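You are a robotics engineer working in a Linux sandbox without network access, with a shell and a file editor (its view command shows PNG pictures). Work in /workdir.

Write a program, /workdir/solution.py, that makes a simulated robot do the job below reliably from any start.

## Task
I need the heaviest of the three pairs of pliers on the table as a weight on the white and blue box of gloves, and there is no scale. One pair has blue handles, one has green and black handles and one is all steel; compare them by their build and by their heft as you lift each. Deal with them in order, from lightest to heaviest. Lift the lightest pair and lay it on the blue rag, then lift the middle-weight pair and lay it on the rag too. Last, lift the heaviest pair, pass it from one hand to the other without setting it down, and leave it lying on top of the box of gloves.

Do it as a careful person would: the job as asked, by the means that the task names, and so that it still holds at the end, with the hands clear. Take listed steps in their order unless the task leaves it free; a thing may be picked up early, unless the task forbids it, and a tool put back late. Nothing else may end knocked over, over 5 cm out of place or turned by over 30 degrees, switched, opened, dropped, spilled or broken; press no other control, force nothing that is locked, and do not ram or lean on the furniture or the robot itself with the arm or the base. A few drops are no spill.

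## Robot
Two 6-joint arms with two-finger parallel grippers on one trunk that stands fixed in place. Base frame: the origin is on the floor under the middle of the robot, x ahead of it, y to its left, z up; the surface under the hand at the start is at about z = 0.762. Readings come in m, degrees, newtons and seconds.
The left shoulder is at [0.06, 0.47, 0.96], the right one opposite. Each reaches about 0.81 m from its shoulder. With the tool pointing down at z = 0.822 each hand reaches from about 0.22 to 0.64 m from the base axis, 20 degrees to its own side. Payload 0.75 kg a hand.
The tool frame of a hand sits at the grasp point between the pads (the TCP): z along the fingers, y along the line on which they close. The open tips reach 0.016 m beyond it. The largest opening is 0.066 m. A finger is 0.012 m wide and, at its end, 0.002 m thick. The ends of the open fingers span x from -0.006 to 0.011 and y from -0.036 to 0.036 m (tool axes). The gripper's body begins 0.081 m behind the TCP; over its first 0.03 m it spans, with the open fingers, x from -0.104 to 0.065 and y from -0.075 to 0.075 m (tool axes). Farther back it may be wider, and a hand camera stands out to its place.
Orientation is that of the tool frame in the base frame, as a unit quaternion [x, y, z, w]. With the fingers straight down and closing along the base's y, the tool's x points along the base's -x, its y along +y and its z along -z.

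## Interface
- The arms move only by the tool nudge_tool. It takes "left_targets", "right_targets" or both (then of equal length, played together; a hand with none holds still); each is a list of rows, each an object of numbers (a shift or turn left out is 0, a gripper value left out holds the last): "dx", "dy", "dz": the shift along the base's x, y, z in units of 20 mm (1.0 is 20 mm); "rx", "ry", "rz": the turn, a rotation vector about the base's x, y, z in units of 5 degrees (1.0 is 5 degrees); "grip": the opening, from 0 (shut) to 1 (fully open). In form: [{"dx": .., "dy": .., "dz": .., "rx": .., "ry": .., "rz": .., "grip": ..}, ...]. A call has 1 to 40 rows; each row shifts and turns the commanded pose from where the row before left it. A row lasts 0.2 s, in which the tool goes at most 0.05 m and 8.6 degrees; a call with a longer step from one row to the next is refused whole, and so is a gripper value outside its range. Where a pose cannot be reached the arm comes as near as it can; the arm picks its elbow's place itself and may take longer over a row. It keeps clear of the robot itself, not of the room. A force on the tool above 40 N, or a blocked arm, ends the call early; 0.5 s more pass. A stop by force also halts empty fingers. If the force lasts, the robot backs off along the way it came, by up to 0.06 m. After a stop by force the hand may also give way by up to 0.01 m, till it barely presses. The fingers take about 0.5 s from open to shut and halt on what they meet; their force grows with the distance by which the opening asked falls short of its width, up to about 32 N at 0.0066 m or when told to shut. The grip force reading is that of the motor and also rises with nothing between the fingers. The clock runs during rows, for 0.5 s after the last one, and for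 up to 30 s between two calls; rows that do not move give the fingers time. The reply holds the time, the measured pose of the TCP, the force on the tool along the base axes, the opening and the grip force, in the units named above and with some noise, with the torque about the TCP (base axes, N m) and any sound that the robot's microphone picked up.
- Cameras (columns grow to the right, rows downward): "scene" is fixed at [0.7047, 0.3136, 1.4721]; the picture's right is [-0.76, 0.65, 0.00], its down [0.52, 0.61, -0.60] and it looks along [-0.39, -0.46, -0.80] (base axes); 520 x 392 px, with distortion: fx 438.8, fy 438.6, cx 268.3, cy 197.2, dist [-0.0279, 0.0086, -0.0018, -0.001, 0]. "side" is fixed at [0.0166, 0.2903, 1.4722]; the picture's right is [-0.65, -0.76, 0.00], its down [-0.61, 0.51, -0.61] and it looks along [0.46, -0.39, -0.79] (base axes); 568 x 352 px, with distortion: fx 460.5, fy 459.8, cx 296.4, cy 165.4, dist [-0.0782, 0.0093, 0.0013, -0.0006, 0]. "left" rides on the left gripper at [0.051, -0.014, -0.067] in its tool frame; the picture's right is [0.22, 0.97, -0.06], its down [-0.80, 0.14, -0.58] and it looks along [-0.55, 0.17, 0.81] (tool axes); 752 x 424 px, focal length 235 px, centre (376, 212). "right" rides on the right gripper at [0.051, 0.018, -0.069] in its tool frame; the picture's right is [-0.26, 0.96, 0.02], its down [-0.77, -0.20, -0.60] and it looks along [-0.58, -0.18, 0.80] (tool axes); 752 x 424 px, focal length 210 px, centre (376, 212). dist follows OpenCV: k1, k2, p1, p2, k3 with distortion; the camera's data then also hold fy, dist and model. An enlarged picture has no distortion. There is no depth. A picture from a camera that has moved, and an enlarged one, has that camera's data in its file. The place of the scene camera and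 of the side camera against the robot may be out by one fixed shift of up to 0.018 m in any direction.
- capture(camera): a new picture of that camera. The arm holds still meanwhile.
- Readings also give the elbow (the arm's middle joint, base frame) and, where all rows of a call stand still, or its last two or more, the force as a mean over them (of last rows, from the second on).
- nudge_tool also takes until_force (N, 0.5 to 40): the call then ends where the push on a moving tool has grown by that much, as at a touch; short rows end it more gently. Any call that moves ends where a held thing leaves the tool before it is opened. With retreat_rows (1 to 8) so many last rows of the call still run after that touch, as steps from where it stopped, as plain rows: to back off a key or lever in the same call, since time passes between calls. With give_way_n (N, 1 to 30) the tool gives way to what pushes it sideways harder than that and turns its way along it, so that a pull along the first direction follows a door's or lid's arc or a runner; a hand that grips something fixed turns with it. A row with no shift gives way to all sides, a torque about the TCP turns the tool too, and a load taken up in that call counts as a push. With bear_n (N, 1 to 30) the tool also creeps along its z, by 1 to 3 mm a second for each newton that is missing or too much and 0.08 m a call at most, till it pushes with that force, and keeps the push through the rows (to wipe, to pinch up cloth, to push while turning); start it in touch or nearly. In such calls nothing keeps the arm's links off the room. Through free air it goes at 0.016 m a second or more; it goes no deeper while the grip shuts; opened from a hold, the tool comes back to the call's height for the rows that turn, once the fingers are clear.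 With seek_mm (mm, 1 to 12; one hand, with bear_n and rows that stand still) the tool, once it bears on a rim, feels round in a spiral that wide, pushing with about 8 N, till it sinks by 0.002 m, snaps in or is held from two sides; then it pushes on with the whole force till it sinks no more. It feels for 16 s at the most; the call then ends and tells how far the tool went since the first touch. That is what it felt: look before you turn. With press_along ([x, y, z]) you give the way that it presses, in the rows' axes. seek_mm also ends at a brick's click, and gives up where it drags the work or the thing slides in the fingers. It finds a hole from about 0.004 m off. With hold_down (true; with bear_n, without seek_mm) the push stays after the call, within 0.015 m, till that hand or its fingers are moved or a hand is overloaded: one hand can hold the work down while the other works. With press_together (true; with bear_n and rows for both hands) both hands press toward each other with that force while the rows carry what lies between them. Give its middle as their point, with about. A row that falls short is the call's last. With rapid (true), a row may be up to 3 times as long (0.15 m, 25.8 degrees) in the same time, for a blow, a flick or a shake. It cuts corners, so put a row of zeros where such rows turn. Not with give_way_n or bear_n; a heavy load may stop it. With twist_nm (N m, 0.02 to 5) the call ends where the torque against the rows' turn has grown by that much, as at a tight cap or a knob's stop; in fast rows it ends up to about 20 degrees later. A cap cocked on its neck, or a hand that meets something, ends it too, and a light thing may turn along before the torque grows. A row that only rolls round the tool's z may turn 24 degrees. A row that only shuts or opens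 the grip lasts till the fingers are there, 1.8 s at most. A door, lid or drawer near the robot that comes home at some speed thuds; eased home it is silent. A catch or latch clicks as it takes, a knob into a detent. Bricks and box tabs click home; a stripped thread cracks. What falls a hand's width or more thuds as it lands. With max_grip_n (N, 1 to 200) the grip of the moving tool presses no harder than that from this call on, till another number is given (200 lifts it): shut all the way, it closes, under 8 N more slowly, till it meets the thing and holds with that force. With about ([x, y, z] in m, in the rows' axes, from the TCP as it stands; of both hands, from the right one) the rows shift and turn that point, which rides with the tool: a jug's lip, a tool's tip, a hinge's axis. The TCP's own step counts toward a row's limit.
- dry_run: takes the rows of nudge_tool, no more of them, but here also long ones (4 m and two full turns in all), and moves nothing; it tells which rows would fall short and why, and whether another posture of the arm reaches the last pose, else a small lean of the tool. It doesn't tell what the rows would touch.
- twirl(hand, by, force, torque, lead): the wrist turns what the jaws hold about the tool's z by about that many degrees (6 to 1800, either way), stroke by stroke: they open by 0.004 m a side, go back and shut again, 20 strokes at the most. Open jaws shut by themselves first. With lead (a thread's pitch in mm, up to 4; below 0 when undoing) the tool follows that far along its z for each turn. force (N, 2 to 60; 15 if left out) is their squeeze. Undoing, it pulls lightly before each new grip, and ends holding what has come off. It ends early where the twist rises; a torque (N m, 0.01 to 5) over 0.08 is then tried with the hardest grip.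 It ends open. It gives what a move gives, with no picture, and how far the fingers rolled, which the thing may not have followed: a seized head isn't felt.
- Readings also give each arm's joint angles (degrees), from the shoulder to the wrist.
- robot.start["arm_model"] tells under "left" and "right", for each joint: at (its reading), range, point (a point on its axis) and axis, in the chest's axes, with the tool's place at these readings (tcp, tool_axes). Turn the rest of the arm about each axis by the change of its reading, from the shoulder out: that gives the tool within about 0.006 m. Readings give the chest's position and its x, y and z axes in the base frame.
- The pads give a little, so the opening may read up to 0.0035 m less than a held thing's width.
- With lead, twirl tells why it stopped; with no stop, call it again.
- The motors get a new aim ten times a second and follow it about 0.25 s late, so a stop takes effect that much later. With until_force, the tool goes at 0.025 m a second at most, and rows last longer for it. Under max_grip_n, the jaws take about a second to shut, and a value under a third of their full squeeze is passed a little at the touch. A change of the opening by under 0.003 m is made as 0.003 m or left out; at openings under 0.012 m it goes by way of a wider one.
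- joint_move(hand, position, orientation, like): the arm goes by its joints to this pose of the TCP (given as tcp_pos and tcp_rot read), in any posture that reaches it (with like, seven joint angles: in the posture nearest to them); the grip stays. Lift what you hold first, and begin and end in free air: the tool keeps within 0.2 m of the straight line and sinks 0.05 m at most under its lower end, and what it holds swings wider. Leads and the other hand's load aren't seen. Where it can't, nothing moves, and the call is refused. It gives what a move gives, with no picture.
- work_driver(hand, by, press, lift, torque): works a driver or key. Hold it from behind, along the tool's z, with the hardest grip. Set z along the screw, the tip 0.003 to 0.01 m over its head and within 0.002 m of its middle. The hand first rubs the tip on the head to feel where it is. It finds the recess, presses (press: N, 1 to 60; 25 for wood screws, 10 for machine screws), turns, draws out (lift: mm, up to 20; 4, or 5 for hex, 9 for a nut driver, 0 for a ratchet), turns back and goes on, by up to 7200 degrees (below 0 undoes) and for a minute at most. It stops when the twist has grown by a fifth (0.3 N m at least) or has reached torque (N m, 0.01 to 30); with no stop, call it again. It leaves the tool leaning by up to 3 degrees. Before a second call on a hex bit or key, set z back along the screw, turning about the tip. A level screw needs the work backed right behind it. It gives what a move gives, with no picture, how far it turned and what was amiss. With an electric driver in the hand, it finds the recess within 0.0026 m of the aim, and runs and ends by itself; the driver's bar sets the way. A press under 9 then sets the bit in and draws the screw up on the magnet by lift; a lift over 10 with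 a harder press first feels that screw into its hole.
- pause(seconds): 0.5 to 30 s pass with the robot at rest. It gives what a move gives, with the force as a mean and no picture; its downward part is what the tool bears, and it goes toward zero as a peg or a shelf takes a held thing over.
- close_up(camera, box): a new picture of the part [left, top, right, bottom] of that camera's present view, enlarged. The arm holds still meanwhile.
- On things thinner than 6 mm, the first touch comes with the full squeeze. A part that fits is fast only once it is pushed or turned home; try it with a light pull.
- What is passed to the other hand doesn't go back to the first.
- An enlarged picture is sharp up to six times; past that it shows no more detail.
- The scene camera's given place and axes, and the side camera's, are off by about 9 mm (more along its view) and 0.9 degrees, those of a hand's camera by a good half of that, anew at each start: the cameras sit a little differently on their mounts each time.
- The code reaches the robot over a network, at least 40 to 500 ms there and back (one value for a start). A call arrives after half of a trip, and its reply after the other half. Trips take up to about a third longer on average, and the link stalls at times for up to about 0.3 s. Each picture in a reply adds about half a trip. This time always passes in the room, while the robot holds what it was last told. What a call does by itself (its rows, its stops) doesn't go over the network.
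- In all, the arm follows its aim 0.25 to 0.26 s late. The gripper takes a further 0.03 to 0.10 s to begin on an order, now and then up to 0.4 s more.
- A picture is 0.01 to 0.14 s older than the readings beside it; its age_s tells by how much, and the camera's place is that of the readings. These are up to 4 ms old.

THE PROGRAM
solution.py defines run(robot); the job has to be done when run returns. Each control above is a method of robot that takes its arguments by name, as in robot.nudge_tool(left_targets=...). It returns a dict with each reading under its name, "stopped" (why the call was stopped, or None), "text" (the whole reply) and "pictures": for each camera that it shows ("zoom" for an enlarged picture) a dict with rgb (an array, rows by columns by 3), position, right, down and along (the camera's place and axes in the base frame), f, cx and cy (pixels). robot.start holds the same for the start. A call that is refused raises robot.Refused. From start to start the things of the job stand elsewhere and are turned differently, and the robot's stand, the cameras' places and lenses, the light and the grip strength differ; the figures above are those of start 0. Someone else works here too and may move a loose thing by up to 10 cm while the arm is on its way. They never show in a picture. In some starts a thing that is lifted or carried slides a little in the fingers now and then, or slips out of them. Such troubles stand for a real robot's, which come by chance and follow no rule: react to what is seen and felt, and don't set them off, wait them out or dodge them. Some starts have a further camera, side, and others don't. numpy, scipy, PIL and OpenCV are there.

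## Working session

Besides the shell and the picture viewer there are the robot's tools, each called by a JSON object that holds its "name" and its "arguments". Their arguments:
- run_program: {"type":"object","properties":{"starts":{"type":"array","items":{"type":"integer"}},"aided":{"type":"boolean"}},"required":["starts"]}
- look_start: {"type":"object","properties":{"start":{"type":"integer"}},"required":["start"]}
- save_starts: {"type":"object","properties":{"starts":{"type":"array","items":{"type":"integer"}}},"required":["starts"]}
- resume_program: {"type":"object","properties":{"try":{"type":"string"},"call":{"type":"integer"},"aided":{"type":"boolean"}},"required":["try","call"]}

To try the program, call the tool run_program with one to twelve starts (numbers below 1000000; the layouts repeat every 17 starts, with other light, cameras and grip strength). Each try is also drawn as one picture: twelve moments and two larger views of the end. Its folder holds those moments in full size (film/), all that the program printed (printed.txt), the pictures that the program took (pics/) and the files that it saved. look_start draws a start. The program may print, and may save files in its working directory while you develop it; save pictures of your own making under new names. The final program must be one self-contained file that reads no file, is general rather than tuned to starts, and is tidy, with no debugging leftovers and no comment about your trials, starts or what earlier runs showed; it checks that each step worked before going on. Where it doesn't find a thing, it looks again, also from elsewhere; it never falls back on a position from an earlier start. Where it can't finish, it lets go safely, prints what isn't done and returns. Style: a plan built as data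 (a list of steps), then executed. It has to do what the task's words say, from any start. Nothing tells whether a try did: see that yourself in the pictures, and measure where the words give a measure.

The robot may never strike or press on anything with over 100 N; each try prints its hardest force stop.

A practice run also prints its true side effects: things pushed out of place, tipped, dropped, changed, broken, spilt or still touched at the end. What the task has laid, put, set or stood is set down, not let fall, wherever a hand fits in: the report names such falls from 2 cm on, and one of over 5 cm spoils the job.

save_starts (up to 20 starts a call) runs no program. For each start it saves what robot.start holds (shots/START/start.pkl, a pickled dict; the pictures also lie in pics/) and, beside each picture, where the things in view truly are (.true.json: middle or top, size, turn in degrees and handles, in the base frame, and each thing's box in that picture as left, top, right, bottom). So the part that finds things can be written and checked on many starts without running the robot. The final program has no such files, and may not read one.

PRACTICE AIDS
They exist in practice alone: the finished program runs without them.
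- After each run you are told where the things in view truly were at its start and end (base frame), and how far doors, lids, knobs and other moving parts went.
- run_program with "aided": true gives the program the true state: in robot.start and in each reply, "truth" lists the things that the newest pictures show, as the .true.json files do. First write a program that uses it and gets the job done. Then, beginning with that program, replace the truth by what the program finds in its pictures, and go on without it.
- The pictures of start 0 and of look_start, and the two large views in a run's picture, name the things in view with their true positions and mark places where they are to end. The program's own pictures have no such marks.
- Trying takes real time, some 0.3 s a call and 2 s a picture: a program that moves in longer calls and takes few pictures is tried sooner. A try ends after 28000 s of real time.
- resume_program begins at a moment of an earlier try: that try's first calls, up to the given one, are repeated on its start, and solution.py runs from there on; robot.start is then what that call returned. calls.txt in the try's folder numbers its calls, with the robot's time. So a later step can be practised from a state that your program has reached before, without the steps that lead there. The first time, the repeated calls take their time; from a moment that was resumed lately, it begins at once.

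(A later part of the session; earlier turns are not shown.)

```bash
cd /workdir && cat src/p3_arm.py src/p4_world.py
```

```text
# ---------------------------------------------------------------- the arms

TIP = shift(4 * MM, 0, 16 * MM)
FULL_OPENING = 66 * MM
DEAD_BAND = np.array([0.28, 1.1, 0.7, 0.25, 0.3, 0.3]) * DEG
FINGER_BALLS = MM * np.array([
    (-3.5, 1.5, -2, 2), (3.5, 1.5, -2, 2), (-4.5, 2.7, -7, 2.8), (4.5, 2.7, -7, 2.8),
    (-5, 4.5, -14, 4), (5, 4.5, -14, 4), (-8, 7, -24, 6.5), (5, 7, -24, 6.5),
    (-11, 11, -38, 9), (7, 11, -38, 9), (-16, 17, -60, 16), (9, 17, -60, 16)])
FINGER_CORNERS = MM * np.array([
    (-5, -0.5, 0), (6, -0.5, 0), (6, 2, 0), (15, 19, -42), (24, 30, -66), (-30, 5, -72), (-30, 30, -72), (24, 5, -72)])
BODY_BALLS = MM * np.array(
    [(-4, y, -106, 30) for y in (-60, -30, 0, 30, 60)]
    + [(50, -14, -98, 17), (50, 14, -98, 17), (-92, -10, -146, 31), (-92, 10, -146, 31),
       (-50, 0, -140, 22), (-4, 0, -150, 42), (-4, 0, -205, 45)])


def hand_balls(opening):
    """Balls that fill a hand, from the point between its fingertips: fingers first, then body."""
    finger = FINGER_BALLS + np.multiply.outer(opening, (0, 0.5, 0, 0))[..., None, :]
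    body = np.broadcast_to(BODY_BALLS, finger.shape[:-2] + BODY_BALLS.shape)
    return np.concatenate([finger, finger * (1, -1, 1, 1), body], -2)


class Linkage:
    """Kinematics of an arm. Its angles: pan, shoulder, elbow, forearm roll, wrist bend, tool roll."""

    def __init__(self, model, chest):
        self.shoulder, elbow, wrist = carry(chest, np.array(model["point"])[[1, 3, 5]])
        tool = np.eye(4)
        tool[:3] = np.c_[np.transpose(model["tool_axes"]), model["tcp"]]
        tool = chest @ tool
        self.links = length(np.diff([self.shoulder, elbow, wrist, tool[:3, 3]], axis=0))
        rest = self.angles(tool)
        limits = []
        for own, joint in enumerate((0, 1, 3, 4, 5, 6)):
            axis = step_between(self.tool(rest), self.tool(rest + 0.1 * np.eye(6)[own]))[3:]
            sign = np.sign(axis @ chest[:3, :3] @ model["axis"][joint])
            limits.append(sorted(rest[own] + sign * (np.array(model["range"][joint]) - model["at"][joint]) * DEG))
        self.low, self.high = np.transpose(limits)
        self.low[[2, 4]] = np.maximum(self.low[[2, 4]], (18 * DEG, 8 * DEG))

    def angles(self, tool):
        upper, fore, hand = self.links
        wrist = tool[..., :3, 3] - hand * tool[..., :3, 2] - self.shoulder
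        pan = np.arctan2(wrist[..., 1], wrist[..., 0])
        elbow = np.arccos(np.clip((length(wrist) ** 2 - upper ** 2 - fore ** 2) / (2 * upper * fore), -1, 1))
        shoulder = (-np.arctan2(wrist[..., 2], length(wrist[..., :2]))
                    - np.arctan2(fore * np.sin(elbow), upper + fore * np.cos(elbow)))
        rest = turn("y", -shoulder - elbow) @ turn("z", -pan) @ tool @ turn("y", -np.pi / 2)
        return np.stack([pan, shoulder, elbow, np.arctan2(rest[..., 1, 0], -rest[..., 2, 0]),
                         np.arccos(np.clip(rest[..., 0, 0], -1, 1)),
                         np.arctan2(rest[..., 0, 1], rest[..., 0, 2])], -1)

    def forearm(self, angles):
        return (shift(*self.shoulder) @ turn("z", angles[..., 0]) @ turn("y", angles[..., 1])
                @ shift(self.links[0]) @ turn("y", angles[..., 2]))

    def tool(self, angles):
        return (self.forearm(angles) @ shift(self.links[1]) @ turn("x", angles[..., 3]) @ turn("y", angles[..., 4])
                @ turn("x", angles[..., 5]) @ shift(self.links[2]) @ turn("y", np.pi / 2))

    def leeway(self, angles):
        """How far the nearest joint is from its limit, a stretched elbow or a straight wrist."""
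        return np.minimum(angles - self.low, self.high - angles).min(-1)


class Arm:
    """An arm with its hand and camera. Its pose is that of the point between the fingertips,
    corrected by what the camera has shown of the error in its readings."""

    def __init__(self, robot, side, readings):
        self.robot, self.side, self.readings = robot, side, readings
        chest = np.eye(4)
        chest[:3] = np.c_[np.transpose(readings["chest axes"]), readings["chest position"]]
        self.linkage = Linkage(robot.start["arm_model"][side], chest)
        self.error = np.zeros(6)
        self.mount = inverse(self.pose) @ camera_pose(robot.start["pictures"][side])
        self.lead = np.zeros(6)
        self.load = self.hold = self.lost_at = None
        self.engaged = False

    def read(self, name):
        return np.array(self.readings[f"{self.side}_{name}"])

    def corrected(self, tool):
        tool = tool.copy()
        tool[..., :3, :3] = Rotation.from_rotvec(self.error[3:]).as_matrix() @ tool[..., :3, :3]
        tool[..., :3, 3] += self.error[:3]
        return tool @ TIP

    def angles_for(self, pose):
        tool = pose @ inverse(TIP)
        tool[..., :3, :3] = Rotation.from_rotvec(-self.error[3:]).as_matrix() @ tool[..., :3, :3]
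        tool[..., :3, 3] -= self.error[:3]
        return self.linkage.angles(tool)

    def pose_for(self, angles):
        return self.corrected(self.linkage.tool(angles))

    def leeway(self, pose):
        return self.linkage.leeway(self.angles_for(pose))

    @property
    def pose(self):
        tool = shift(*self.read("tcp_pos"))
        tool[:3, :3] = Rotation.from_quat(self.read("tcp_rot")).as_matrix()
        return self.corrected(tool)

    @property
    def opening(self):
        return float(self.read("gripper_width"))

    def balls(self, pose, opening):
        """Balls that fill the hand and the forearm at a pose."""
        forearm = np.array([(share * self.linkage.links[1], 0, 0, 0.042) for share in (0.2, 0.45, 0.65, 0.83)])
        return np.concatenate([placed(pose, hand_balls(opening)),
                               placed(self.linkage.forearm(self.angles_for(pose)), forearm)], -2)

    def send(self, rows, **options):
        try:
            reply = self.robot.nudge_tool(**{f"{self.side}_targets": rows}, **options)
        except self.robot.Refused as refusal:
            raise Trouble(f"a move of the {self.side} arm was refused: {refusal}") from refusal
        self.readings.update(reply)
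        if self.load and self.opening < 3 * MM:
            self.load, self.lost_at = None, self.pose[:3, 3]
            raise Trouble(f"the pliers slipped out of the {self.side} hand")
        if reply["stopped"]:
            raise Trouble(f"the {self.side} arm {reply['stopped']}")

    def glide(self, *poses, pace=1.0):
        """Moves through poses in short rows. A joint that turns back is first taken across its dead band."""
        path = [self.pose]
        for pose in poses:
            start, step = path[-1], step_between(path[-1], pose)
            count = int(np.ceil(max(length(step[:3]) / 0.024, length(step[3:]) / (5.5 * DEG), 0.01) / pace))
            path += [nudged(start, step * share) for share in np.arange(1, count + 1) / count]
        angles = self.angles_for(np.array(path))
        aims = [self.linkage.tool(angles[0] + self.lead)]
        for before, after in zip(angles, angles[1:]):
            self.lead = np.clip(self.lead + 3 * (after - before), -DEAD_BAND / 2, DEAD_BAND / 2)
            aims.append(self.linkage.tool(after + self.lead))
        rows = [dict(zip(("dx", "dy", "dz", "rx", "ry", "rz"), (step / np.repeat([0.02, 5 * DEG], 3)).tolist()))
                for step in map(step_between, aims, aims[1:])]
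        for first in range(0, len(rows), 40):
            self.send(rows[first:first + 40])

    def settle(self, goal, within=6 * MM, tries=3, pace=1.0):
        """Goes straight to a pose, making up for what the soft joints lag behind."""
        for attempt in range(tries):
            miss = step_between(self.pose, goal)
            if length(miss[:3]) < within and length(miss[3:]) < within / 0.07:
                break
            self.glide(nudged(self.pose, miss * (0.85 if attempt else 1)), pace=pace)
        print('   settle', self.side, attempt, np.round(step_between(self.pose, goal) / np.repeat([MM, DEG], 3), 1))  # DEV

    def follow(self, path, pace=1.0):
        """Runs along a path, taking up the lag anew after each stretch."""
        for first in range(0, len(path), 16):
            self.glide(*path[first:first + 16], pace=pace)

    def feel_down(self, goal, clearance):
        """Lowers the hand in small steps until it no longer follows; tells whether that was near the goal."""
        way = np.cross(goal[:3, 1], np.cross(UP, goal[:3, 1]))
        way /= way[2]
        self.settle(shift(*way * clearance) @ goal, within=2.5 * MM, tries=5, pace=0.4)
        heights = [self.pose[2, 3] - goal[2, 3]]
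        while heights[-1] > -20 * MM and len(heights) < 40:
            step = 0.6 * step_between(self.pose, shift(*way * max(0, heights[-1])) @ goal)
            self.glide(shift(*way * -3 * MM) @ nudged(self.pose, step))
            heights.append(self.pose[2, 3] - goal[2, 3])
            idle_steps = np.sum(np.array(heights) < heights[-1] + 2 * MM) - 1
            if idle_steps >= (3 if heights[-1] < heights[0] - 5 * MM else 6):
                break
        print('   feel', np.round(np.array(heights) / MM, 1), np.round(step_between(self.pose, goal) / np.repeat([MM, DEG], 3), 1), self.read('wrist_force'))  # DEV
        self.send([{"dz": (min(idle_steps, 3) + 1) * 3 * MM / 0.02}])
        self.lead[:] = 0
        return abs(heights[-1]) < 20 * MM

    def grip(self, opening):
        if opening == 0 or abs(min(opening, FULL_OPENING) - self.opening) > 1 * MM:
            self.send([{"grip": float(np.clip(opening / FULL_OPENING, 0, 1))}, {}])

    def back_off(self, by):
        self.settle(self.pose @ shift(z=-by), within=10 * MM, pace=0.5)
        self.engaged = False

    def heft(self):
        """The downward pull on the hand, as the mean after rising and after sinking: friction cancels in it."""
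        rise, pulls = np.array([0, -1.6, -1.6, 0, 0, 0]) * DEG, []
        for stroke in (rise, -rise, rise, -rise):
            self.glide(self.pose_for(self.angles_for(self.pose) + stroke), pace=0.25)
            pulls.append(-self.read("wrist_force")[2])
            print('   heft', self.read("wrist_force"), self.read("tcp_pos"))  # DEV
        return np.mean(pulls)

    def picture(self):
        return self.robot.capture(camera=self.side)["pictures"][self.side]

    def view(self, picture=None, pose=None, with_load=False):
        """A view from the hand's camera, without the parts that the fingers and their load cover."""
        pose = self.pose if pose is None else pose
        view = View(picture or self.picture(), pose @ self.mount)
        for side in (1, -1):
            view.hide_hull(carry(pose, (FINGER_CORNERS + (0, self.opening / 2, 0)) * (1, side, 1)))
        if self.load and not with_load:
            view.hide_balls(placed(pose, self.load.balls_in_place()))
        return view

    def find_fingers(self, pictures):
        """Corrects the camera's place on the hand by where the open fingers show."""
        views = [View(picture, self.mount) for picture in pictures]
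        tries = [refine(Sighting(FINGERS, shift(z=z)), views, slide=5 * MM, rise=5 * MM, spin=0.1 * DEG, rounds=14)
                 for z in (-7 * MM, 0, 7 * MM)]
        best = max(tries, key=lambda sighting: sighting.match)
        self.mount = inverse(best.pose) @ self.mount
        return best.match


# ---------------------------------------------------------------- room to move

@dataclass
class Solid:
    """An upright block with rounded corners; without length and width, a cylinder."""
    pose: np.ndarray
    half: tuple = (0.0, 0.0)
    radius: float = 0.0
    bottom: float = -1.0
    top: float = 0.0

    def gap(self, balls):
        local = carry(inverse(self.pose), balls[..., :3])
        beside = length(np.maximum(abs(local[..., :2]) - self.half, 0)) - self.radius
        beyond = np.maximum(local[..., 2] - self.top, self.bottom - local[..., 2])
        inside = np.minimum(np.maximum(beside, beyond), 0)
        return (np.hypot(np.maximum(beside, 0), np.maximum(beyond, 0)) + inside - balls[..., 3]).min(-1)


HALF_SIDES = {BOX: np.array([107.5, 61]) * MM, RAG: np.array([79, 79]) * MM}
TRUNK = Solid(shift(), half=(0.17, 0.62), top=0.85)


@dataclass
class Bystander:
    """A tall thing to stay clear of: rings (height and radius in mm) that show in its colour, and its bulk."""
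    colour: str
    rings: list
    solids: list


SPRAY_BOTTLE = Bystander(
    "orange", [(8, 24), (80, 26), (110, 21), (130, 14), (148, 12), (170, 15)],
    [Solid(shift(), radius=0.041, top=0.095), Solid(shift(), radius=0.031, top=0.12),
     Solid(shift(), radius=0.02, top=0.19), Solid(shift(), radius=0.046, bottom=0.156, top=0.226),
     Solid(shift(), radius=0.06, bottom=0.2, top=0.226)])
JAR = Bystander("yellow", [(100, 20), (100, 38), (89, 38)], [Solid(shift(), radius=0.041, top=0.103)])


def gap_between(balls, others):
    """The least gap between each stack of balls and the other balls."""
    apart = length(balls[..., :, None, :3] - others[..., None, :, :3])
    return (apart - balls[..., :, None, 3] - others[..., None, :, 3]).min((-1, -2))


@dataclass
class World:
    """What is known of the table and of the things on it. "missing" tells where to look for a thing
    that has to be found anew; "homes" are places where pliers lay at first."""
    table: float
    things: dict = field(default_factory=dict)
    missing: dict = field(default_factory=dict)
    homes: list = field(default_factory=list)
    bystanders: list = field(default_factory=list)
    tried_grips: list = field(default_factory=list)

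    def note(self, name, sighting):
        self.things[name] = sighting
        self.missing.pop(name, None)
        print('   note', name, sighting.pose[:3, 3], round(heading(sighting.pose) / DEG), 'size %.3f hinge %.0f m %.2f sh %.2f' % (sighting.size, sighting.hinge / DEG, sighting.match, sighting.shown))  # DEV

    def doubt(self, *names):
        self.missing.update({name: self.things[name].middle for name in names if name in self.things})

    def find(self, name, view, centre):
        """A thing in a view of the table around the centre; pliers may also lie on the box."""
        if name in PLIERS and self.homes:
            box = self.things[BOX]
            on_box = find_on_plane(name, [view], box.middle, 0.13)
            if on_box and (abs(carry(inverse(box.pose), on_box.middle[None])[0, :2]) < HALF_SIDES[BOX]).all():
                return on_box
        return find_on_plane(name, [view], centre, 0.25)

    def find_bystanders(self, views, centre):
        """Places the spray bottle and the jar, if they stand anywhere near the centre."""
        x, y = np.array(list(product(*2 * [np.arange(-0.45, 0.45, 0.006)]))).T
        feet = shift(centre[0] + x, centre[1] + y, self.table)[np.hypot(x, y) < 0.45]
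        self.bystanders = []
        for kind in (SPRAY_BOTTLE, JAR):
            marks = np.concatenate([level_with(z, circle(0, 0, radius)[:-1:3]) for z, radius in kind.rings])
            found, seen = 0, 0.5
            for view in views:
                pixels = view.project(carry(feet, marks * MM))
                found += sample(view.map(kind.colour), *pixels).mean(1)
                seen += sample(view.clear, *pixels).mean(1)
            score = found / seen
            if score.max() > 0.3:
                foot = feet[score > 0.95 * score.max()].mean(0)
                self.bystanders += [replace(solid, pose=foot) for solid in kind.solids]
                print('   bystander', kind.colour, round(score.max(), 2), foot[:2, 3])  # DEV

    def room(self, balls, mind_box=True):
        """The least gap between each stack of balls and anything tall."""
        solids = [TRUNK, *self.bystanders]
        if mind_box and BOX in self.things:
            box = self.things[BOX]
            solids.append(Solid(box.pose, HALF_SIDES[BOX] * box.size, top=box.thickness))
        return np.min([solid.gap(balls) for solid in solids], 0)

    def height(self, balls):
        return (balls[..., 2] - balls[..., 3]).min(-1) - self.table

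    def room_among_pliers(self, balls, but):
        others = [self.things[name].balls_in_place() for name in PLIERS if name != but and name in self.things]
        return gap_between(balls, np.concatenate(others)) if others else np.ones(balls.shape[:-2])

    def room_beside_rag(self, balls, poses):
        """The gap between the rag's edge and each stack of balls, where its pose is off the rag."""
        rag = self.things[RAG]
        half = HALF_SIDES[RAG] * rag.size
        on_rag = (abs(carry(inverse(rag.pose), poses[:, :3, 3])[:, :2]) < half).all(1)
        return np.where(on_rag, np.inf, Solid(rag.pose, half, top=2 * rag.thickness).gap(balls))

    def rests_on(self, name, support):
        """Whether the pliers lie well inside the top of the rag or of the box."""
        under = self.things[support]
        middle = carry(inverse(under.pose), self.things[name].middle[None])[0]
        print('   rests', name, middle / MM)  # DEV
        return (abs(middle[:2]) < HALF_SIDES[support] - 0.022).all() and abs(middle[2] - under.thickness) < 0.035


class BareTable:
    """A map of the table's free top around the rag: what most views show as an unbroken pale surface."""
    CELL, REACH = 0.003, 0.42

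    def __init__(self, views, rag_pose):
        marks = np.arange(-self.REACH, self.REACH, self.CELL)
        self.corner = rag_pose[:2, 3] - self.REACH
        self.points = np.dstack([*np.meshgrid(marks, marks), np.zeros(2 * marks.shape)]) + rag_pose[:3, 3]
        beyond_rag = (abs(carry(inverse(rag_pose), self.points)[..., :2]) - HALF_SIDES[RAG]).max(-1)
        votes = np.zeros(beyond_rag.shape)
        for view in views:
            pixels = view.project(self.points)
            top, shown = blur(sample(blur(view.image, 1), *pixels), 0.7), sample(view.clear, *pixels) > 0.99
            plain = shown & (top.min(2) > 0.55) & (np.hypot(*np.gradient(top, axis=(0, 1))).max(2) < 0.022)
            labels = ndimage.label(ndimage.binary_opening(plain, iterations=2))[0]
            beside_rag = labels[(abs(beyond_rag - 0.02) < 0.006) & (labels > 0)]
            votes += np.isin(labels, beside_rag) - 0.45 * shown
        self.margins = ndimage.distance_transform_edt(np.pad(votes[1:-1, 1:-1] > 0, 1)).astype(np.float32) * self.CELL

    def places(self):
        return self.points[::5, ::5, :2][self.margins[::5, ::5] > 0.03]

    def margin(self, balls):
        cells = (balls[..., :2] - self.corner) / self.CELL
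        return (ndimage.map_coordinates(self.margins, cells.T[::-1], order=1).T - balls[..., 3]).min(-1)


def shortfall(value, wanted, least):
    """A cost that is 0 from the wanted value up, 1 at the least, and prohibitive below that."""
    return np.where(value < least, np.inf, ramp(value, wanted, least) ** 2)


def travel(start, goal):
    return (abs(goal - start) * (1, 1, 1, 0.5, 0.5, 0.4)).sum(-1)


def route(arm, goal, world, other, floor=0.05):
    """Poses that take an arm and its load to the goal, clear of the things and the other arm."""
    start, end = arm.angles_for(arm.pose), arm.angles_for(goal)
    obstacle = other.balls(other.pose, other.opening)
    if other.load:
        obstacle = np.r_[obstacle, placed(other.pose, other.load.balls_in_place())]

    def spare(angles):
        poses = arm.pose_for(angles)
        balls = arm.balls(poses, arm.opening)
        if arm.load:
            balls = np.concatenate([balls, placed(poses, arm.load.balls_in_place())], -2)
        return np.stack([world.room(balls) - 0.035, gap_between(balls, obstacle) - 0.04,
                         world.height(balls) - floor], -1)

    def leg(a, b):
        return np.linspace(a, b, int(travel(a, b) / (4 * DEG)) + 2)[1:]

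    random = np.random.default_rng(0)
    needed = np.minimum(0, spare(np.array([start, end]))) - 3 * MM
    best = None
    for attempt in range(150):
        corners = [start, end]
        if attempt:
            poses = arm.pose_for(start + np.outer(random.uniform((0, 0.6), (0.4, 1)), end - start))
            scale = 0.02 + 0.0015 * attempt
            poses[:, :3, 3] += scale * ((-0.3, 0, 0.7) + random.normal(0, 0.4, 3) + random.normal(0, 0.25, (2, 3)))
            if arm.leeway(poses).min() < 0:
                continue
            corners[1:1] = arm.angles_for(poses)
        angles = np.concatenate(list(map(leg, corners, corners[1:])))
        near = ramp(np.array([travel(start, angles), travel(end, angles)]), 0.6, 0.1)[..., None]
        worst = (spare(angles) - (needed[:, None] * near).min(0)).min()
        if best is None or worst > best[0]:
            best = worst, angles
        if worst >= 0:
            break
    if best[0] < -0.015:
        raise Trouble(f"no free way for the {arm.side} arm")
    return arm.pose_for(best[1])


def viewpoint(arm, window, spot, radius, heights, world, avoid=()):
    """A pose from which the hand's camera sees a patch of the table as squarely as it can."""
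    steps = np.array([-0.45, -0.35, -0.26, -0.18, -0.11, -0.05, 0, 0.05, 0.11, 0.18, 0.26, 0.35, 0.45])
    x, y, z, way, lean = np.array(list(product(
        steps[steps < 0.12], steps, heights, np.arange(-150, 151, 30) * DEG, np.array([-12, 0, 14, 28]) * DEG))).T
    poses = shift(spot[0] + x, spot[1] + y, world.table + z) @ turn("z", way) @ turn("y", -lean) @ DOWN
    poses = poses[(arm.leeway(poses) > 8 * DEG) & (poses[:, 0, 3] > 0.24)]
    marks = np.r_[level_with(spot[2], circle(*spot[:2], radius)[:-1:2]), [spot] * 3]
    shown = sample(window.clear, *window.project(carry(inverse(poses), marks))).mean(1)
    sight = (poses @ arm.mount)[:, :3, 3] - spot
    cost = (6 * (1 - shown) + 1.5 * np.arccos(unit(sight)[:, 2]) ** 2 + 3 * length(sight)
            + 0.3 * travel(arm.angles_for(arm.pose), arm.angles_for(poses)))
    for place in avoid:
        cost += 5 * ramp(length(poses[:, :3, 3] - place), 0.12, 0.04)
    best = np.argsort(cost)[:600]
    cost = cost[best] + shortfall(world.room(arm.balls(poses[best], FULL_OPENING)), 0.07, 0.04)
    return (poses[best[cost.argmin()]], cost.min()) if len(best) else (None, np.inf)
```

```bash
cd /workdir && cat src/p5_choice.py
```

```text
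# ---------------------------------------------------------------- how to take and where to lay

HOVER = 0.08
LEANS = np.array([0, -12, 12, -22, 22, -30, 30, -37, 37, 43]) * DEG


@dataclass
class Grip:
    """A way to hold pliers, in their frame: the hand's pose as it closes, and once they sit square in it."""
    entry: np.ndarray
    pose: np.ndarray
    width: float
    opening: float
    half: int
    cost: float


def grips(thing, world, spares=(24, 10), cants=(0, -10, 10, -18, 18), deeper=0.0):
    """Ways to take the pliers from above. A lean along the handle or a cant across it gives reach and room."""
    found, balls = [], thing.balls()
    for hold, flip, lean, cant in product(thing.shape.holds, (0, np.pi), LEANS, np.array(cants) * DEG):
        width = hold.width * thing.size
        if width * abs(np.sin(cant)) > 0.36 * thing.thickness:
            continue
        middle = (turn("z", hold.half * thing.hinge / 2)
                  @ shift(hold.x * thing.size, hold.y * thing.size, thing.thickness / 2) @ turn("z", hold.way + flip))
        depth = (thing.thickness / 2 - 5.5 * MM * abs(np.sin(lean)) + deeper) / np.cos(lean)
        for spare in spares:
            opening = width + spare * MM + (hold.half == 0) * hold.x * thing.hinge
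            lost_depth = opening / 2 * abs(np.sin(cant))
            hand = turn("y", -lean) @ DOWN @ shift(z=depth - lost_depth / np.cos(lean))
            entry = middle @ turn("x", cant) @ hand
            cost = hold.cost + ((lean / DEG + 8) / 35) ** 2 + lost_depth / (3 * MM) + (max(spares) - spare) / 18
            for tried in world.tried_grips:
                cost += 3 * ramp(length(entry[:3, 3] - tried[:3, 3]), 0.02, 0)
            if hold.half:
                fingers = placed(entry, hand_balls(opening)[:2 * len(FINGER_BALLS)])
                cost += shortfall(gap_between(fingers, balls[thing.shape.ball_halves != hold.half]), 0.005, 0)
            if cost < np.inf and opening <= FULL_OPENING:
                found.append(Grip(entry, middle @ hand, width, opening, hold.half, cost))
    return found


def strain(arm, poses, openings, world, name):
    """The cost of coming down to each pose to take or leave the named pliers."""
    cost = 2 * shortfall(np.minimum(arm.leeway(poses), arm.leeway(poses @ shift(z=-HOVER))), 22 * DEG, 1 * DEG)
    fit = np.isfinite(cost)
    poses, farther = poses[fit], poses[fit]
    farther[:, :2, 3] += 0.02 * unit(poses[:, :2, 3] - arm.linkage.shoulder[:2])
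    balls = arm.balls(poses, np.broadcast_to(openings, cost.shape)[fit])
    fingers, body = np.split(balls, [2 * len(FINGER_BALLS)], 1)
    floor = poses[:, 2, 3].min(initial=np.inf) - world.table
    cost[fit] += (2 * ramp(arm.leeway(farther), 0, -15 * DEG)
                  + 2 * shortfall(world.room(balls, mind_box=floor < 0.04), 0.04, 0.008)
                  + shortfall(world.room(arm.balls(poses @ shift(z=-HOVER), FULL_OPENING)), 0.045, 0.012)
                  + shortfall(world.height(body) - floor, 0.03, 0.006)
                  + 4 * shortfall(world.room_among_pliers(fingers, name), 0.008, -0.005)
                  + 7 * ramp(world.room_beside_rag(fingers, poses), 0.012, -0.002) ** 2)
    return cost


def layings(thing, places):
    """Poses on a plane with the middle of the pliers at each of the places, turned every way."""
    x, y, way = np.reshape([(*place, way * DEG) for place in places for way in range(0, 360, 12)], (-1, 3)).T
    return shift(x, y) @ turn("z", way) @ shift(*-thing.own_middle()[:2])


def spots_on(support, thing, world, name):
    """Poses in which the pliers could lie on the rag or on the box, and their costs."""
    under = world.things[support]
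    spread = (30, 30) if support == RAG else (54, 15)
    poses = layings(thing, product(*(np.linspace(-reach, reach, 7) * MM for reach in spread)))
    balls = placed(poses, thing.balls())
    margin = (HALF_SIDES[support] * under.size - abs(balls[..., :2]) - balls[..., 3:]).min((1, 2))
    if support == RAG:
        room_for_another = (length(balls[..., :2]) - balls[..., 3]).min(1)
        cost = 3 * shortfall(margin, 0.026, 0) + ramp(room_for_another, 0.014, 0)
    else:
        off_centre = carry(poses, thing.own_middle()[None])[:, 0, :2] / (0.07, 0.02)
        cost = 1.5 * shortfall(margin, 0.012, -0.03) + length(off_centre) ** 2
    top = under.pose @ shift(z=under.thickness)
    cost += 3 * shortfall(world.room_among_pliers(placed(top, balls), name), 0.025, 0.002)
    best = np.argsort(cost)[:min(np.isfinite(cost).sum(), 600)]
    return top @ poses[best], cost[best]


def spots_on_table(bare, thing, world, name, next_arms=()):
    """Poses in which the pliers could lie on the bare table, for one of next_arms to take; and their costs."""
    poses = shift(z=world.table) @ layings(thing, bare.places())
    balls = placed(poses, thing.balls())
    cost = 2 * shortfall(bare.margin(balls), 0.025, 0.003) + shortfall(world.room(balls), 0.05, 0.02)
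    if next_arms:
        nearest = np.min([length(poses[:, :2, 3] - arm.linkage.shoulder[:2]) for arm in next_arms], 0)
        best = np.argsort(cost + 15 * np.maximum(nearest, 0.55))[:min(np.isfinite(cost).sum(), 1200)]
        poses, cost = poses[best], cost[best]
        cost += np.min([grip.cost + strain(arm, poses @ grip.entry, grip.opening, world, name) for arm in next_arms
                        for grip in grips(thing, world, cants=(0,))], 0)
    best = np.argsort(cost)[:min(np.isfinite(cost).sum(), 1200)]
    return poses[best], cost[best]


def best_spot(arm, grip_pose, width, spots, world, name):
    """The cost and the pose of the hand for the spot that suits an arm and a grip best."""
    poses, cost = spots
    cost = cost + strain(arm, poses @ grip_pose, width + 12 * MM, world, name)
    return (cost.min(), poses[cost.argmin()] @ grip_pose) if np.isfinite(cost).any() else (np.inf, None)


def takes(arms, world, name):
    """The ways in which the arms can lift the pliers, as (cost, arm, grip), the cheapest first."""
    thing = world.things[name]
    options = grips(thing, world)
    poses = thing.pose @ np.array([grip.entry for grip in options])
    found = []
    for arm in arms:
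        costs = strain(arm, poses, [grip.opening for grip in options], world, name)
        found += [(cost + grip.cost, arm, grip) for cost, grip in zip(costs, options) if cost < np.inf]
    return sorted(found, key=lambda option: option[0])


def choose_take(arms, world, name, spots):
    """The arm and grip that lift the pliers and lay them at one of the spots with the least strain; or None."""
    least, best = np.inf, None
    for cost, arm, grip in takes(arms, world, name):
        if cost + spots[1].min(initial=np.inf) >= least:
            break
        cost += best_spot(arm, grip.pose, grip.width, spots, world, name)[0]
        if cost < least:
            least, best = cost, (arm, grip)
    print('   take', name, round(least, 2), best and (best[0].side, describe(best[1])))  # DEV
    return best


def meeting(giver, load, taker, grip, world):
    """The cost and the giver's pose for the best place where the taker can get a grip on the giver's load:
    low, over free table within reach of both, with the jaws down so that the loose half stays open."""
    facing = load.from_behind().pose @ grip.pose
    homes = np.array([home[:2] for home in world.homes])

    def costs_and_poses(guesses):
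        x, y, z, way, pitch, roll = guesses.T
        pliers = shift(x, y, world.table + z) @ turn("z", way) @ turn("y", pitch) @ turn("z", roll)
        poses = pliers @ shift(*-load.own_middle()) @ inverse(load.pose)
        away = np.min([length(guesses[:, :2] - home) for home in (*homes, homes.mean(0))], 0)
        cost = 4 * z + 5 * away + 3 * length(guesses[:, :2] - homes.mean(0))
        for half, weight in ((-grip.half, 4), (grip.half, 1)):
            opening_pull = pliers[:, 2, :2] @ (0.57, -0.82 * half)
            cost += weight * np.maximum(0, 0.45 - opening_pull)
        for arm, pose in ((giver, poses), (taker, poses @ facing)):
            cost += 8 * np.maximum(0, length(guesses[:, :2] - arm.linkage.shoulder[:2]) - 0.62)
            for stand in (pose, pose @ shift(z=-HOVER)):
                balls = arm.balls(stand, FULL_OPENING)
                room = np.minimum(world.room(balls), world.height(balls) - 0.02)
                cost += 4 * np.maximum(0, 1 - arm.leeway(stand) / (30 * DEG)) ** 2
                cost += 4 * np.maximum(0, 1 - room / 0.07) ** 2
        return cost, poses

    random = np.random.default_rng(0)
    towards_giver = np.pi / 2 * np.sign(giver.linkage.shoulder[1])
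    doubt = np.array([0.06, 0.1, 0.05, 0.4, 0.4, 0.7])
    guesses = random.normal((*homes.mean(0), 0.22, towards_giver, np.pi / 2, np.pi), doubt, (400, 6))
    for scale in (0.6, 0.4, 0.3, 0.2, 0.1):
        best = guesses[np.argsort(costs_and_poses(guesses)[0])[:10]]
        guesses = np.r_[best, random.normal(np.repeat(best, 12, 0), scale * doubt)]
    cost, poses = costs_and_poses(guesses)
    return (cost.min() if cost.min() < 9 else np.inf), poses[cost.argmin()]


def second_grips(taker, thing, world, name, support):
    """The grips from behind with which the taker can lay the pliers, as (cost, grip), the cheapest first."""
    thing = thing.from_behind()
    spots = spots_on(support, thing, world, name)
    found = [(grip.cost + best_spot(taker, grip.pose, grip.width, spots, world, name)[0], grip)
             for grip in grips(thing, world, spares=(20,), cants=(0,), deeper=4 * MM) if grip.cost < 3]
    return sorted((option for option in found if option[0] < np.inf), key=lambda option: option[0])


def partners(load, hold, options):
    """Those of the second grips that take the free half of a load and stay clear of the holding hand.
    Seen from behind, the free half has the same sign as the held one."""
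    options = [(cost, grip) for cost, grip in options if grip.half == hold.half]
    poses = load.from_behind().pose @ np.reshape([grip.pose for _, grip in options], (-1, 4, 4))
    apart = gap_between(placed(poses, hand_balls([grip.opening for _, grip in options])), hand_balls(hold.width))
    found = [(cost + 2 * shortfall(gap, 0.018, 0.007), grip) for (cost, grip), gap in zip(options, apart)]
    return sorted((option for option in found if option[0] < np.inf), key=lambda option: option[0])


def choose_meeting(giver, taker, world, name, support):
    """The giver's pose and the taker's grip for the best handover of the giver's load; or None."""
    least, best = np.inf, None
    for cost, grip in partners(giver.load, giver.hold, second_grips(taker, giver.load, world, name, support))[:16]:
        more, pose = meeting(giver, giver.load, taker, grip, world)
        if cost + more < least:
            least, best = cost + more, (pose, grip)
    print('   meeting', round(least, 2), best and (best[0][:3, 3], best[0][:3, 2], describe(best[1])))  # DEV
    return best


def choose_take_to_pass(arms, world, name, support):
    """The arm and grip that lift the pliers so that the other arm can take and lay them, or None;
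    and the arms whose partner can reach the support."""
    thing = replace(world.things[name], hinge=0.0)
    pairs, givers = [], []
    for giver, taker in (arms, arms[::-1]):
        seconds = second_grips(taker, thing, world, name, support)
        if seconds:
            givers.append(giver)
            for cost, _, first in takes([giver], world, name)[:80]:
                load = replace(thing, pose=inverse(first.pose))
                pairs += [(cost + 1.3 * more, giver, first, load, taker, second)
                          for more, second in partners(load, first, seconds)[:3]]
    least, best = np.inf, None
    for number, (cost, giver, first, load, taker, second) in enumerate(sorted(pairs, key=lambda pair: pair[0])):
        if number > (30 if best else 120):
            break
        cost += meeting(giver, load, taker, second, world)[0]
        if cost < least:
            least, best = cost, (giver, first)
    print('   take', name, round(least, 2), best and (best[0].side, describe(best[1])))  # DEV
    return best, givers
```

```bash
cd /workdir && cat src/p6_job.py; cat build.sh dev_tail.py
```

```text
# ---------------------------------------------------------------- the steps

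SEARCH_OFFSETS = [(0, 0), (0.17, 0), (-0.08, -0.2), (-0.08, 0.2), (0.14, -0.27), (0.14, 0.27)]


class Job:
    """The robot with what it knows. The steps of the plan can be repeated after a mishap: each one first
    makes up for what is no longer so, such as pliers that have slipped out of the hand."""

    def __init__(self, robot):
        readings, pictures = dict(robot.start), robot.start["pictures"]
        self.arms = [Arm(robot, side, readings) for side in ("left", "right")]
        self.cameras = [FixedCamera(robot, name) for name in ("scene", "side") if name in pictures]
        self.windows = {arm: arm.view(pictures[arm.side], shift()) for arm in self.arms}
        self.world = World(table=0.762)
        self.overviews = {}
        self.lookouts = []
        self.order = []
        self.hefts = {}
        self.carried = None
        self.taker = None

    def other(self, arm):
        return self.arms[1 - self.arms.index(arm)]

    @property
    def holder(self):
        return next((arm for arm in self.arms if arm.load), None)

    def go(self, arm, goal, floor=0.045):
        arm.follow(route(arm, goal, self.world, self.other(arm), floor))
        arm.settle(goal)

    def park(self, arm):
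        rest = shift(0.3, 0.95 * arm.linkage.shoulder[1], self.world.table + 0.27) @ DOWN
        if length(step_between(arm.pose, rest)[:3]) > 0.04:
            self.go(arm, rest, floor=0.13)

    # ---- finding things

    def look_from_above(self, arm, spot, heights, floor):
        """Takes a hand to a new place from which it sees a spot; tells whether there is one."""
        pose, cost = viewpoint(arm, self.windows[arm], spot, 0.14, heights, self.world, self.lookouts[-6:])
        print('   viewpoint', arm.side, cost)  # DEV
        if cost < 9:
            self.park(self.other(arm))
            self.go(arm, pose, floor)
            self.lookouts.append(pose[:3, 3])
        return cost < 9

    def looks(self, spot):
        """Ever new views around a spot, with their centres: by the fixed cameras, then by the hands."""
        for offset in SEARCH_OFFSETS:
            centre = np.r_[spot[:2] + offset, self.world.table]
            yield from ((view, centre) for camera in self.cameras if (view := camera.view_of(centre, 0.2)))
            for arm in sorted(self.arms, key=lambda arm: length(arm.linkage.shoulder - centre)):
                if self.look_from_above(arm, centre, (0.27,) if not self.order else (0.2, 0.27), floor=0.15):
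                    if not arm.load:
                        arm.grip(FULL_OPENING)
                    yield arm.view(), centre

    def locate(self, *names):
        """Looks for those of the things that are missing, until all of them are found."""
        world = self.world
        while wanted := [name for name in names if name in world.missing]:
            for view, centre in self.looks(world.missing[wanted[0]]):
                for name in list(world.missing):
                    seen = world.find(name, view, centre)
                    if seen:
                        world.note(name, seen)
                if wanted[0] not in world.missing:
                    break
            else:
                raise Trouble(f"found no {wanted[0]}")

    def glimpse_rag(self):
        """About where the rag lies."""
        table = self.world.table
        spots = [rough_rag(camera.whole_view(), table) for camera in self.cameras]
        spots += [rough_rag(arm.view(), table) for arm in self.arms]
        more = (rough_rag(view, table) for view, _ in self.looks(np.array([0.42, 0, table])))
        spots = [spot for spot in spots if spot] or list(islice(filter(None, more), 1))
        if not spots:
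            raise Trouble(f"found no {RAG}")
        return min(np.array(spots), key=lambda spot: length(spots - spot).sum())

    def calibrate(self, arm, spot):
        """Finds the errors of an arm's readings from three views of the rag."""
        world = self.world
        arm.error[:] = 0
        self.look_from_above(arm, spot, (0.27,), floor=0.2)
        pose, shots = arm.pose, [(arm.picture(), arm.angles_for(arm.pose))]
        inward = unit((arm.linkage.shoulder - pose[:3, 3]) * (1, 1, 0))
        for aside in (0.06, -0.06):
            self.go(arm, shift(*(0.045 * inward + aside * np.cross(UP, inward))) @ pose, floor=0.2)
            shots.append((arm.picture(), arm.angles_for(arm.pose)))

        def views():
            return [arm.view(picture, arm.pose_for(angles)) for picture, angles in shots]

        arm.find_fingers([picture for picture, _ in shots])
        arm.error[3:], level = true_lean(views(), spot[2])
        seen = find_on_plane(RAG, views(), (*spot[:2], level - SHAPES[RAG][0].level), 0.15)
        if not seen or abs(level - spot[2]) > 0.05 or length(arm.error[3:]) > 11 * DEG:
            arm.error[:] = 0
            raise Trouble(f"the {arm.side} hand got no good views of the {RAG}")
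        known = world.things.setdefault(RAG, seen)
        world.table = known.pose[2, 3]
        arm.error[:3] = known.pose[:3, 3] - seen.pose[:3, 3]
        if length(arm.error[:2]) > 0.035:
            arm.error[:2] = 0
            world.note(RAG, seen.moved(shift(*arm.error[:3])))
        self.overviews[arm] = views()
        print('calibrated', arm.side, arm.error / np.repeat([MM, DEG], 3), world.table)  # DEV

    def survey(self):
        """Calibrates the arms and the cameras on the rag and finds all things."""
        world, spot = self.world, self.glimpse_rag()
        for arm in self.arms:
            if arm not in self.overviews:
                self.calibrate(arm, spot)
                self.lookouts.clear()
        for arm in self.arms:
            self.park(arm)
        self.cameras.sort(key=lambda camera: not camera.align(RAG, world.things[RAG]))
        overviews = [*self.overviews.values(), *([camera.whole_view()] for camera in self.cameras)]
        rag_foot = world.missing[BOX] = world.things[RAG].pose[:3, 3]
        box = surest([seen for views in overviews if (seen := find_on_plane(BOX, views, rag_foot, 0.5))], 0.7)
        if box:
            world.note(BOX, box)
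        self.locate(BOX)
        centre = (rag_foot + world.things[BOX].pose[:3, 3]) / 2
        world.find_bystanders(sum(overviews, []), centre)
        world.missing.update(dict.fromkeys(PLIERS, centre))
        self.locate(*PLIERS)
        world.homes = [world.things[name].middle for name in PLIERS]

    def rank(self):
        """Orders the pliers by their build, from the least bulk to the most."""
        self.order = sorted(PLIERS, key=lambda name: (self.world.things[name].balls()[:, 3] ** 3).sum())
        print("From lightest to heaviest by build:", ", ".join(self.order))

    # ---- handling things

    def close_in(self, arm, thing, aim, tip=0.0):
        """Brings a hand to just short of a pose in a thing's frame, by sight. Returns the thing as last seen."""
        self.go(arm, thing.pose @ aim @ shift(z=-HOVER))
        for _ in range(4):
            view = arm.view()
            seen = find_near(thing, view, tip)
            note_look(view, thing, seen, arm)  # DEV
            thing = seen
            if not thing:
                break
            goal = thing.pose @ aim @ shift(z=-0.032)
            if length(step_between(arm.pose, goal)[:3]) < 0.012 or arm.leeway(thing.pose @ aim) < 0:
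                break
            arm.engaged = True
            arm.settle(goal, within=4 * MM, pace=0.6)
        return thing

    def register(self, arm, name, seen):
        """Notes a thing that a hand has seen. A small shift of it is put down to the arm's readings."""
        offset = self.world.things[name].middle - seen.middle
        unmoved = length(offset[:2]) < 0.025
        offset[:2] *= unmoved
        arm.error[:3] += offset
        self.world.note(name, seen.moved(shift(*offset)))
        if name == RAG and not unmoved:
            self.world.doubt(*PLIERS)
        print('   error', arm.side, arm.error[:3] / MM)  # DEV
        return unmoved

    def approach(self, arm, name, aim):
        """Closes in on a thing that lies on the table. Returns the aim in the base frame."""
        world = self.world
        seen = self.close_in(arm, world.things[name], aim)
        if not seen:
            world.doubt(name)
        if not seen or not self.register(arm, name, seen):
            raise Trouble(f"the {name} no longer lay in the same place")
        goal = world.things[name].pose @ aim
        if arm.leeway(goal) < 0:
            raise Trouble(f"the {name} lay just beyond the reach of the {arm.side} hand")
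        return goal

    def clasp(self, arm, thing, grip):
        """Shuts the fingers and checks that the pliers are between them."""
        arm.grip(0)
        print('   clasp', arm.opening, round(grip.width, 4), arm.read('gripper_force'))  # DEV
        if not 0.65 * grip.width - 1 * MM < arm.opening < grip.width + 7 * MM:
            raise Trouble(f"the fingers shut to {arm.opening / MM:.0f} mm instead of {grip.width / MM:.0f} mm")
        arm.load, arm.hold = replace(thing, pose=inverse(grip.pose), hinge=thing.hinge * abs(grip.half)), grip

    def pick(self, arm, name, grip):
        """Takes pliers up and feels their heft."""
        world = self.world
        self.park(self.other(arm))
        arm.grip(FULL_OPENING)
        hover = world.things[name].pose @ grip.entry @ shift(z=-HOVER)
        self.go(arm, hover)
        empty = None if name in self.hefts else arm.heft()
        goal = self.approach(arm, name, grip.entry)
        thing = world.things[name]
        world.doubt(name)
        world.tried_grips.append(grip.entry)
        arm.grip(grip.opening)
        if not arm.feel_down(goal, thing.thickness + 4 * MM):
            raise Trouble(f"the fingers did not meet the table beside the {name}")
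        self.clasp(arm, thing, grip)
        self.carried = name
        del world.things[name], world.missing[name]
        arm.glide(shift(z=0.02) @ arm.pose @ shift(z=-0.01), pace=0.4)
        arm.back_off(0.02)
        arm.settle(hover, pace=0.5)
        world.tried_grips.clear()
        if empty is not None:
            self.hefts[name] = arm.heft() - empty
            print(f"Heft of the {name}: about {self.hefts[name]:.1f} N.")

    def review_load(self, arm):
        """Sees how the pliers sit in the fingers now."""
        view, load = arm.view(with_load=True), arm.load.moved(arm.pose)
        seen = find_in_hand(load, view, arm.pose)
        note_look(view, load, seen, arm)  # DEV
        if seen:
            arm.load = seen.moved(inverse(arm.pose))

    def place_for(self, arm, spots):
        """The pose in which a hand leaves its load at the best of the spots."""
        pose = best_spot(arm, arm.hold.pose, arm.hold.width, spots, self.world, self.carried)[1]
        if pose is None:
            raise Trouble(f"the {arm.side} hand reaches no place for the {self.carried}")
        return pose

    def release(self, arm, goal):
        """Lowers the pliers until they rest, lets go and backs off."""
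        if not arm.feel_down(goal, 14 * MM):
            self.world.doubt(RAG, BOX)
            raise Trouble(f"the {self.carried} met no support at the expected height")
        self.world.note(self.carried, replace(arm.load, pose=arm.pose @ inverse(arm.hold.pose)))
        arm.load = None
        arm.grip(arm.opening + 12 * MM)
        arm.back_off(HOVER)
        arm.grip(FULL_OPENING)

    def confirm(self, arm, name, support=None):
        """Sees where pliers that a hand has just left really lie."""
        world, picture = self.world, arm.picture()
        for thing in filter(None, (support, name)):
            view = arm.view(picture)
            seen = find_near(world.things[thing], view)
            note_look(view, world.things[thing], seen, arm)  # DEV
            if not seen:
                world.doubt(thing, name)
                break
            if thing == support:
                self.register(arm, support, seen)
            else:
                world.note(name, seen)
        self.locate(name, support)

    def bare_table(self):
        centre = self.world.things[RAG].pose
        for arm in self.arms:
            self.park(arm)
        views = [camera.whole_view() for camera in self.cameras]
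        views += [arm.view() for arm in self.arms if self.look_from_above(arm, centre[:3, 3] + (0.1, 0, 0), (0.3,), 0.15)]
        np.save('bare.npy', BareTable(views, centre).margins)  # DEV
        return BareTable(views, centre)

    def set_down(self, arm, spots):
        """Lays the load on the bare table."""
        goal = self.place_for(arm, spots)
        self.park(self.other(arm))
        self.go(arm, goal @ shift(z=-HOVER))
        arm.engaged = True
        self.release(arm, goal)

    def bring_within_reach(self, name, arms):
        """Shifts pliers to a place on the table from which one of the arms can take them."""
        world = self.world
        spots = spots_on_table(self.bare_table(), world.things[name], world, name, arms)
        choice = choose_take(self.arms, world, name, spots) if arms else None
        if not choice:
            raise Trouble(f"no hand can take the {name} where they are to go")
        print(f"Shifting the {name} on the table, to where the next hand can reach them.")
        self.pick(choice[0], name, choice[1])
        self.set_down(choice[0], spots)
        self.confirm(choice[0], name)

    def lift(self, rank, support):
        """Lifts pliers with a hand that can lay them on the support."""
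        name, world = self.order[rank], self.world
        arms = [self.taker] if self.taker and rank == HEAVIEST else self.arms
        for last_chance in (len(arms) == 1, True):
            if self.holder:
                return
            self.locate(name, support)
            choice = choose_take(arms, world, name, spots_on(support, world.things[name], world, name))
            if choice:
                return self.pick(choice[0], name, choice[1])
            if last_chance:
                raise Trouble(f"no hand can take the {name} to the {support}")
            self.bring_within_reach(name, [min(arms, key=lambda arm: length(arm.linkage.shoulder - world.things[support].middle))])

    def lift_to_pass(self, rank, support):
        """Lifts pliers with a hand whose partner can take them over and lay them on the support."""
        name = self.order[rank]
        for last_chance in (False, True):
            if self.holder:
                return
            self.locate(name, support)
            choice, givers = choose_take_to_pass(self.arms, self.world, name, support)
            if choice:
                return self.pick(choice[0], name, choice[1])
            if last_chance:
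                raise Trouble(f"no hand can take the {name} so as to pass them on")
            self.bring_within_reach(name, givers)

    def hand_over(self, rank, support):
        """One hand holds the pliers up by a handle; the other takes the other handle from behind."""
        if self.taker:
            return
        self.lift_to_pass(rank, support)
        name, world, giver = self.order[rank], self.world, self.holder
        taker = self.other(giver)
        self.review_load(giver)
        giver.load.hinge = 0.0
        choice = choose_meeting(giver, taker, world, name, support)
        if not choice:
            self.set_down(giver, spots_on_table(self.bare_table(), giver.load, world, name, self.arms))
            raise Trouble("the hands could not meet with this grip")
        pose, grip = choice
        self.park(taker)
        self.go(giver, pose)
        self.review_load(giver)
        taker.grip(FULL_OPENING)
        seen = self.close_in(taker, giver.load.from_behind().moved(giver.pose), grip.pose, tip=4 * DEG)
        world.tried_grips.append(grip.entry)
        if not seen or taker.leeway(seen.pose @ grip.pose) < 0:
            raise Trouble(f"the {taker.side} hand did not see the {name} within its reach")
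        taker.grip(grip.opening)
        taker.settle(seen.pose @ grip.pose @ shift(z=-0.027), within=3 * MM, tries=6, pace=0.3)
        taker.settle(seen.pose @ grip.pose, within=2.5 * MM, tries=4, pace=0.3)
        self.clasp(taker, seen, grip)
        world.tried_grips.clear()
        self.taker, giver.load, giver.engaged, taker.engaged = taker, None, True, False
        giver.grip(giver.opening + 14 * MM)
        giver.back_off(HOVER)

    def lay(self, rank, support):
        """Lays the pliers on the support and sees that they stay there."""
        self.lift(rank, support)
        name, world, arm = self.order[rank], self.world, self.holder
        self.locate(support)
        pose = self.place_for(arm, spots_on(support, arm.load, world, name))
        self.park(self.other(arm))
        self.go(arm, pose @ shift(z=-HOVER))
        self.review_load(arm)
        self.release(arm, self.approach(arm, support, inverse(world.things[support].pose) @ pose))
        self.confirm(arm, name, support)
        if not world.rests_on(name, support):
            raise Trouble(f"the {name} did not come to lie on the {support}")

    def finish(self, *supports):
        """Takes the hands away and checks that each pair still lies on its support."""
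        for arm in self.arms:
            self.park(arm)
        self.world.doubt(*self.order, *supports)
        self.locate(*self.order, *supports)
        for rank, support in enumerate(supports):
            if not self.world.rests_on(self.order[rank], support):
                self.lay(rank, support)
                raise Trouble(f"the {self.order[rank]} had to be laid on the {support} again")

    def recover(self):
        """After a mishap: sees what the hands still hold, and draws back those that are close to something."""
        for arm in self.arms:
            with suppress(Trouble):
                arm.send([{}])
            if arm.lost_at is not None:
                self.world.doubt(*PLIERS)
                self.world.missing[self.carried], arm.lost_at = arm.lost_at, None
        for arm in self.arms:
            if arm.engaged:
                if not arm.load:
                    arm.grip(arm.opening + 14 * MM)
                arm.back_off(0.06)

    def give_up(self):
        """Lays down what a hand still holds and takes the hands clear, as far as that can be done."""
        with suppress(Trouble):
            self.recover()
        with suppress(Trouble):
            if arm := self.holder:
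                self.set_down(arm, spots_on_table(self.bare_table(), arm.load, self.world, self.carried, [arm]))
        for arm in self.arms:
            with suppress(Trouble):
                self.park(arm)


LIGHTEST, MIDDLE, HEAVIEST = range(3)
ATTEMPTS = 6
PLAN = [
    ("find the things", Job.survey),
    ("compare the pliers by their build", Job.rank),
    ("lift the lightest pliers", Job.lift, LIGHTEST, RAG),
    ("lay the lightest pliers on the rag", Job.lay, LIGHTEST, RAG),
    ("lift the middle-weight pliers", Job.lift, MIDDLE, RAG),
    ("lay the middle-weight pliers on the rag", Job.lay, MIDDLE, RAG),
    ("lift the heaviest pliers", Job.lift_to_pass, HEAVIEST, BOX),
    ("pass the heaviest pliers to the other hand", Job.hand_over, HEAVIEST, BOX),
    ("lay the heaviest pliers on the box of gloves", Job.lay, HEAVIEST, BOX),
    ("take the hands clear and check the result", Job.finish, RAG, RAG, BOX),
]


def run(robot):
    job = Job(robot)
    for number, (text, action, *arguments) in enumerate(PLAN):
        for attempt in range(ATTEMPTS):
            try:
                if attempt:
                    job.recover()
                action(job, *arguments)
                print(f"Done: {text}.")
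                break
            except Trouble as trouble:
                print(f"While trying to {text}: {trouble}.")
        else:
            job.give_up()
            print("Not done:", "; ".join(step[0] for step in PLAN[number:]) + ".")
            return
#!/bin/bash
cd /workdir
if [ "$1" = final ]; then cat src/p*.py | grep -v '# DEV$' > solution.py; else cat src/p*.py dev_tail.py > solution.py; fi
python3 -c "import runpy; runpy.run_path('solution.py')" && wc -l solution.py


def describe(g):
    return 'at %.0f,%.0f lean %.0f cant %.0f half %d spare %.0f camx %.1f' % (*g.pose[:2, 3] * 1000, np.degrees(np.arcsin(-g.pose[2, 0])), np.degrees(np.arcsin(g.entry[2, 1])), g.half, (g.opening - g.width) * 1000, g.pose[0, 0])
LOOKS = []
def note_look(view, like, seen, arm):
    def pack(s):
        return s and (next((n, v.index(s.shape)) for n, v in SHAPES.items() if s.shape in v), s.pose, s.size, s.hinge, s.match, s.shown)
    LOOKS.append((len(CALLS) - 1, view.pose, np.packbits(view.clear > 0), pack(like), pack(seen), arm.pose))
    print('   look', pack(like)[0], seen and (np.round(np.r_[carry(inverse(like.pose), seen.middle[None])[0] - like.own_middle(), step_between(shift(), inverse(like.pose) @ seen.pose)[3:]] / np.repeat([MM, DEG], 3), 1), 'hinge %.0f m %.2f sh %.2f' % (seen.hinge / DEG, seen.match, seen.shown)))

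_run = run
def run(robot):
    import pickle, time
    np.set_printoptions(precision=4, suppress=True, linewidth=200)
    log = []
    class Spy:
        start = robot.start
        Refused = robot.Refused
        def __getattr__(self, name):
            def call(**kw):
                try:
                    reply = getattr(robot, name)(**kw)
                except robot.Refused as e:
                    log.append((name, kw, str(e))); raise
                log.append((name, kw, reply))
                return reply
            return call
    globals()['CALLS'] = log
    out = open('dev.txt', 'w')
    import builtins
    globals()['print'] = lambda *a, **k: builtins.print(f'[{len(log)}]', *a, file=out, flush=True)
    t0 = time.time()
    try:
        _run(Spy())
    finally:
        print('real s', round(time.time() - t0), 'cpu', round(time.process_time()))
        pickle.dump(LOOKS, open('looks.pkl', 'wb'))
        pickle.dump((robot.start, log), open('log.pkl', 'wb'))
```

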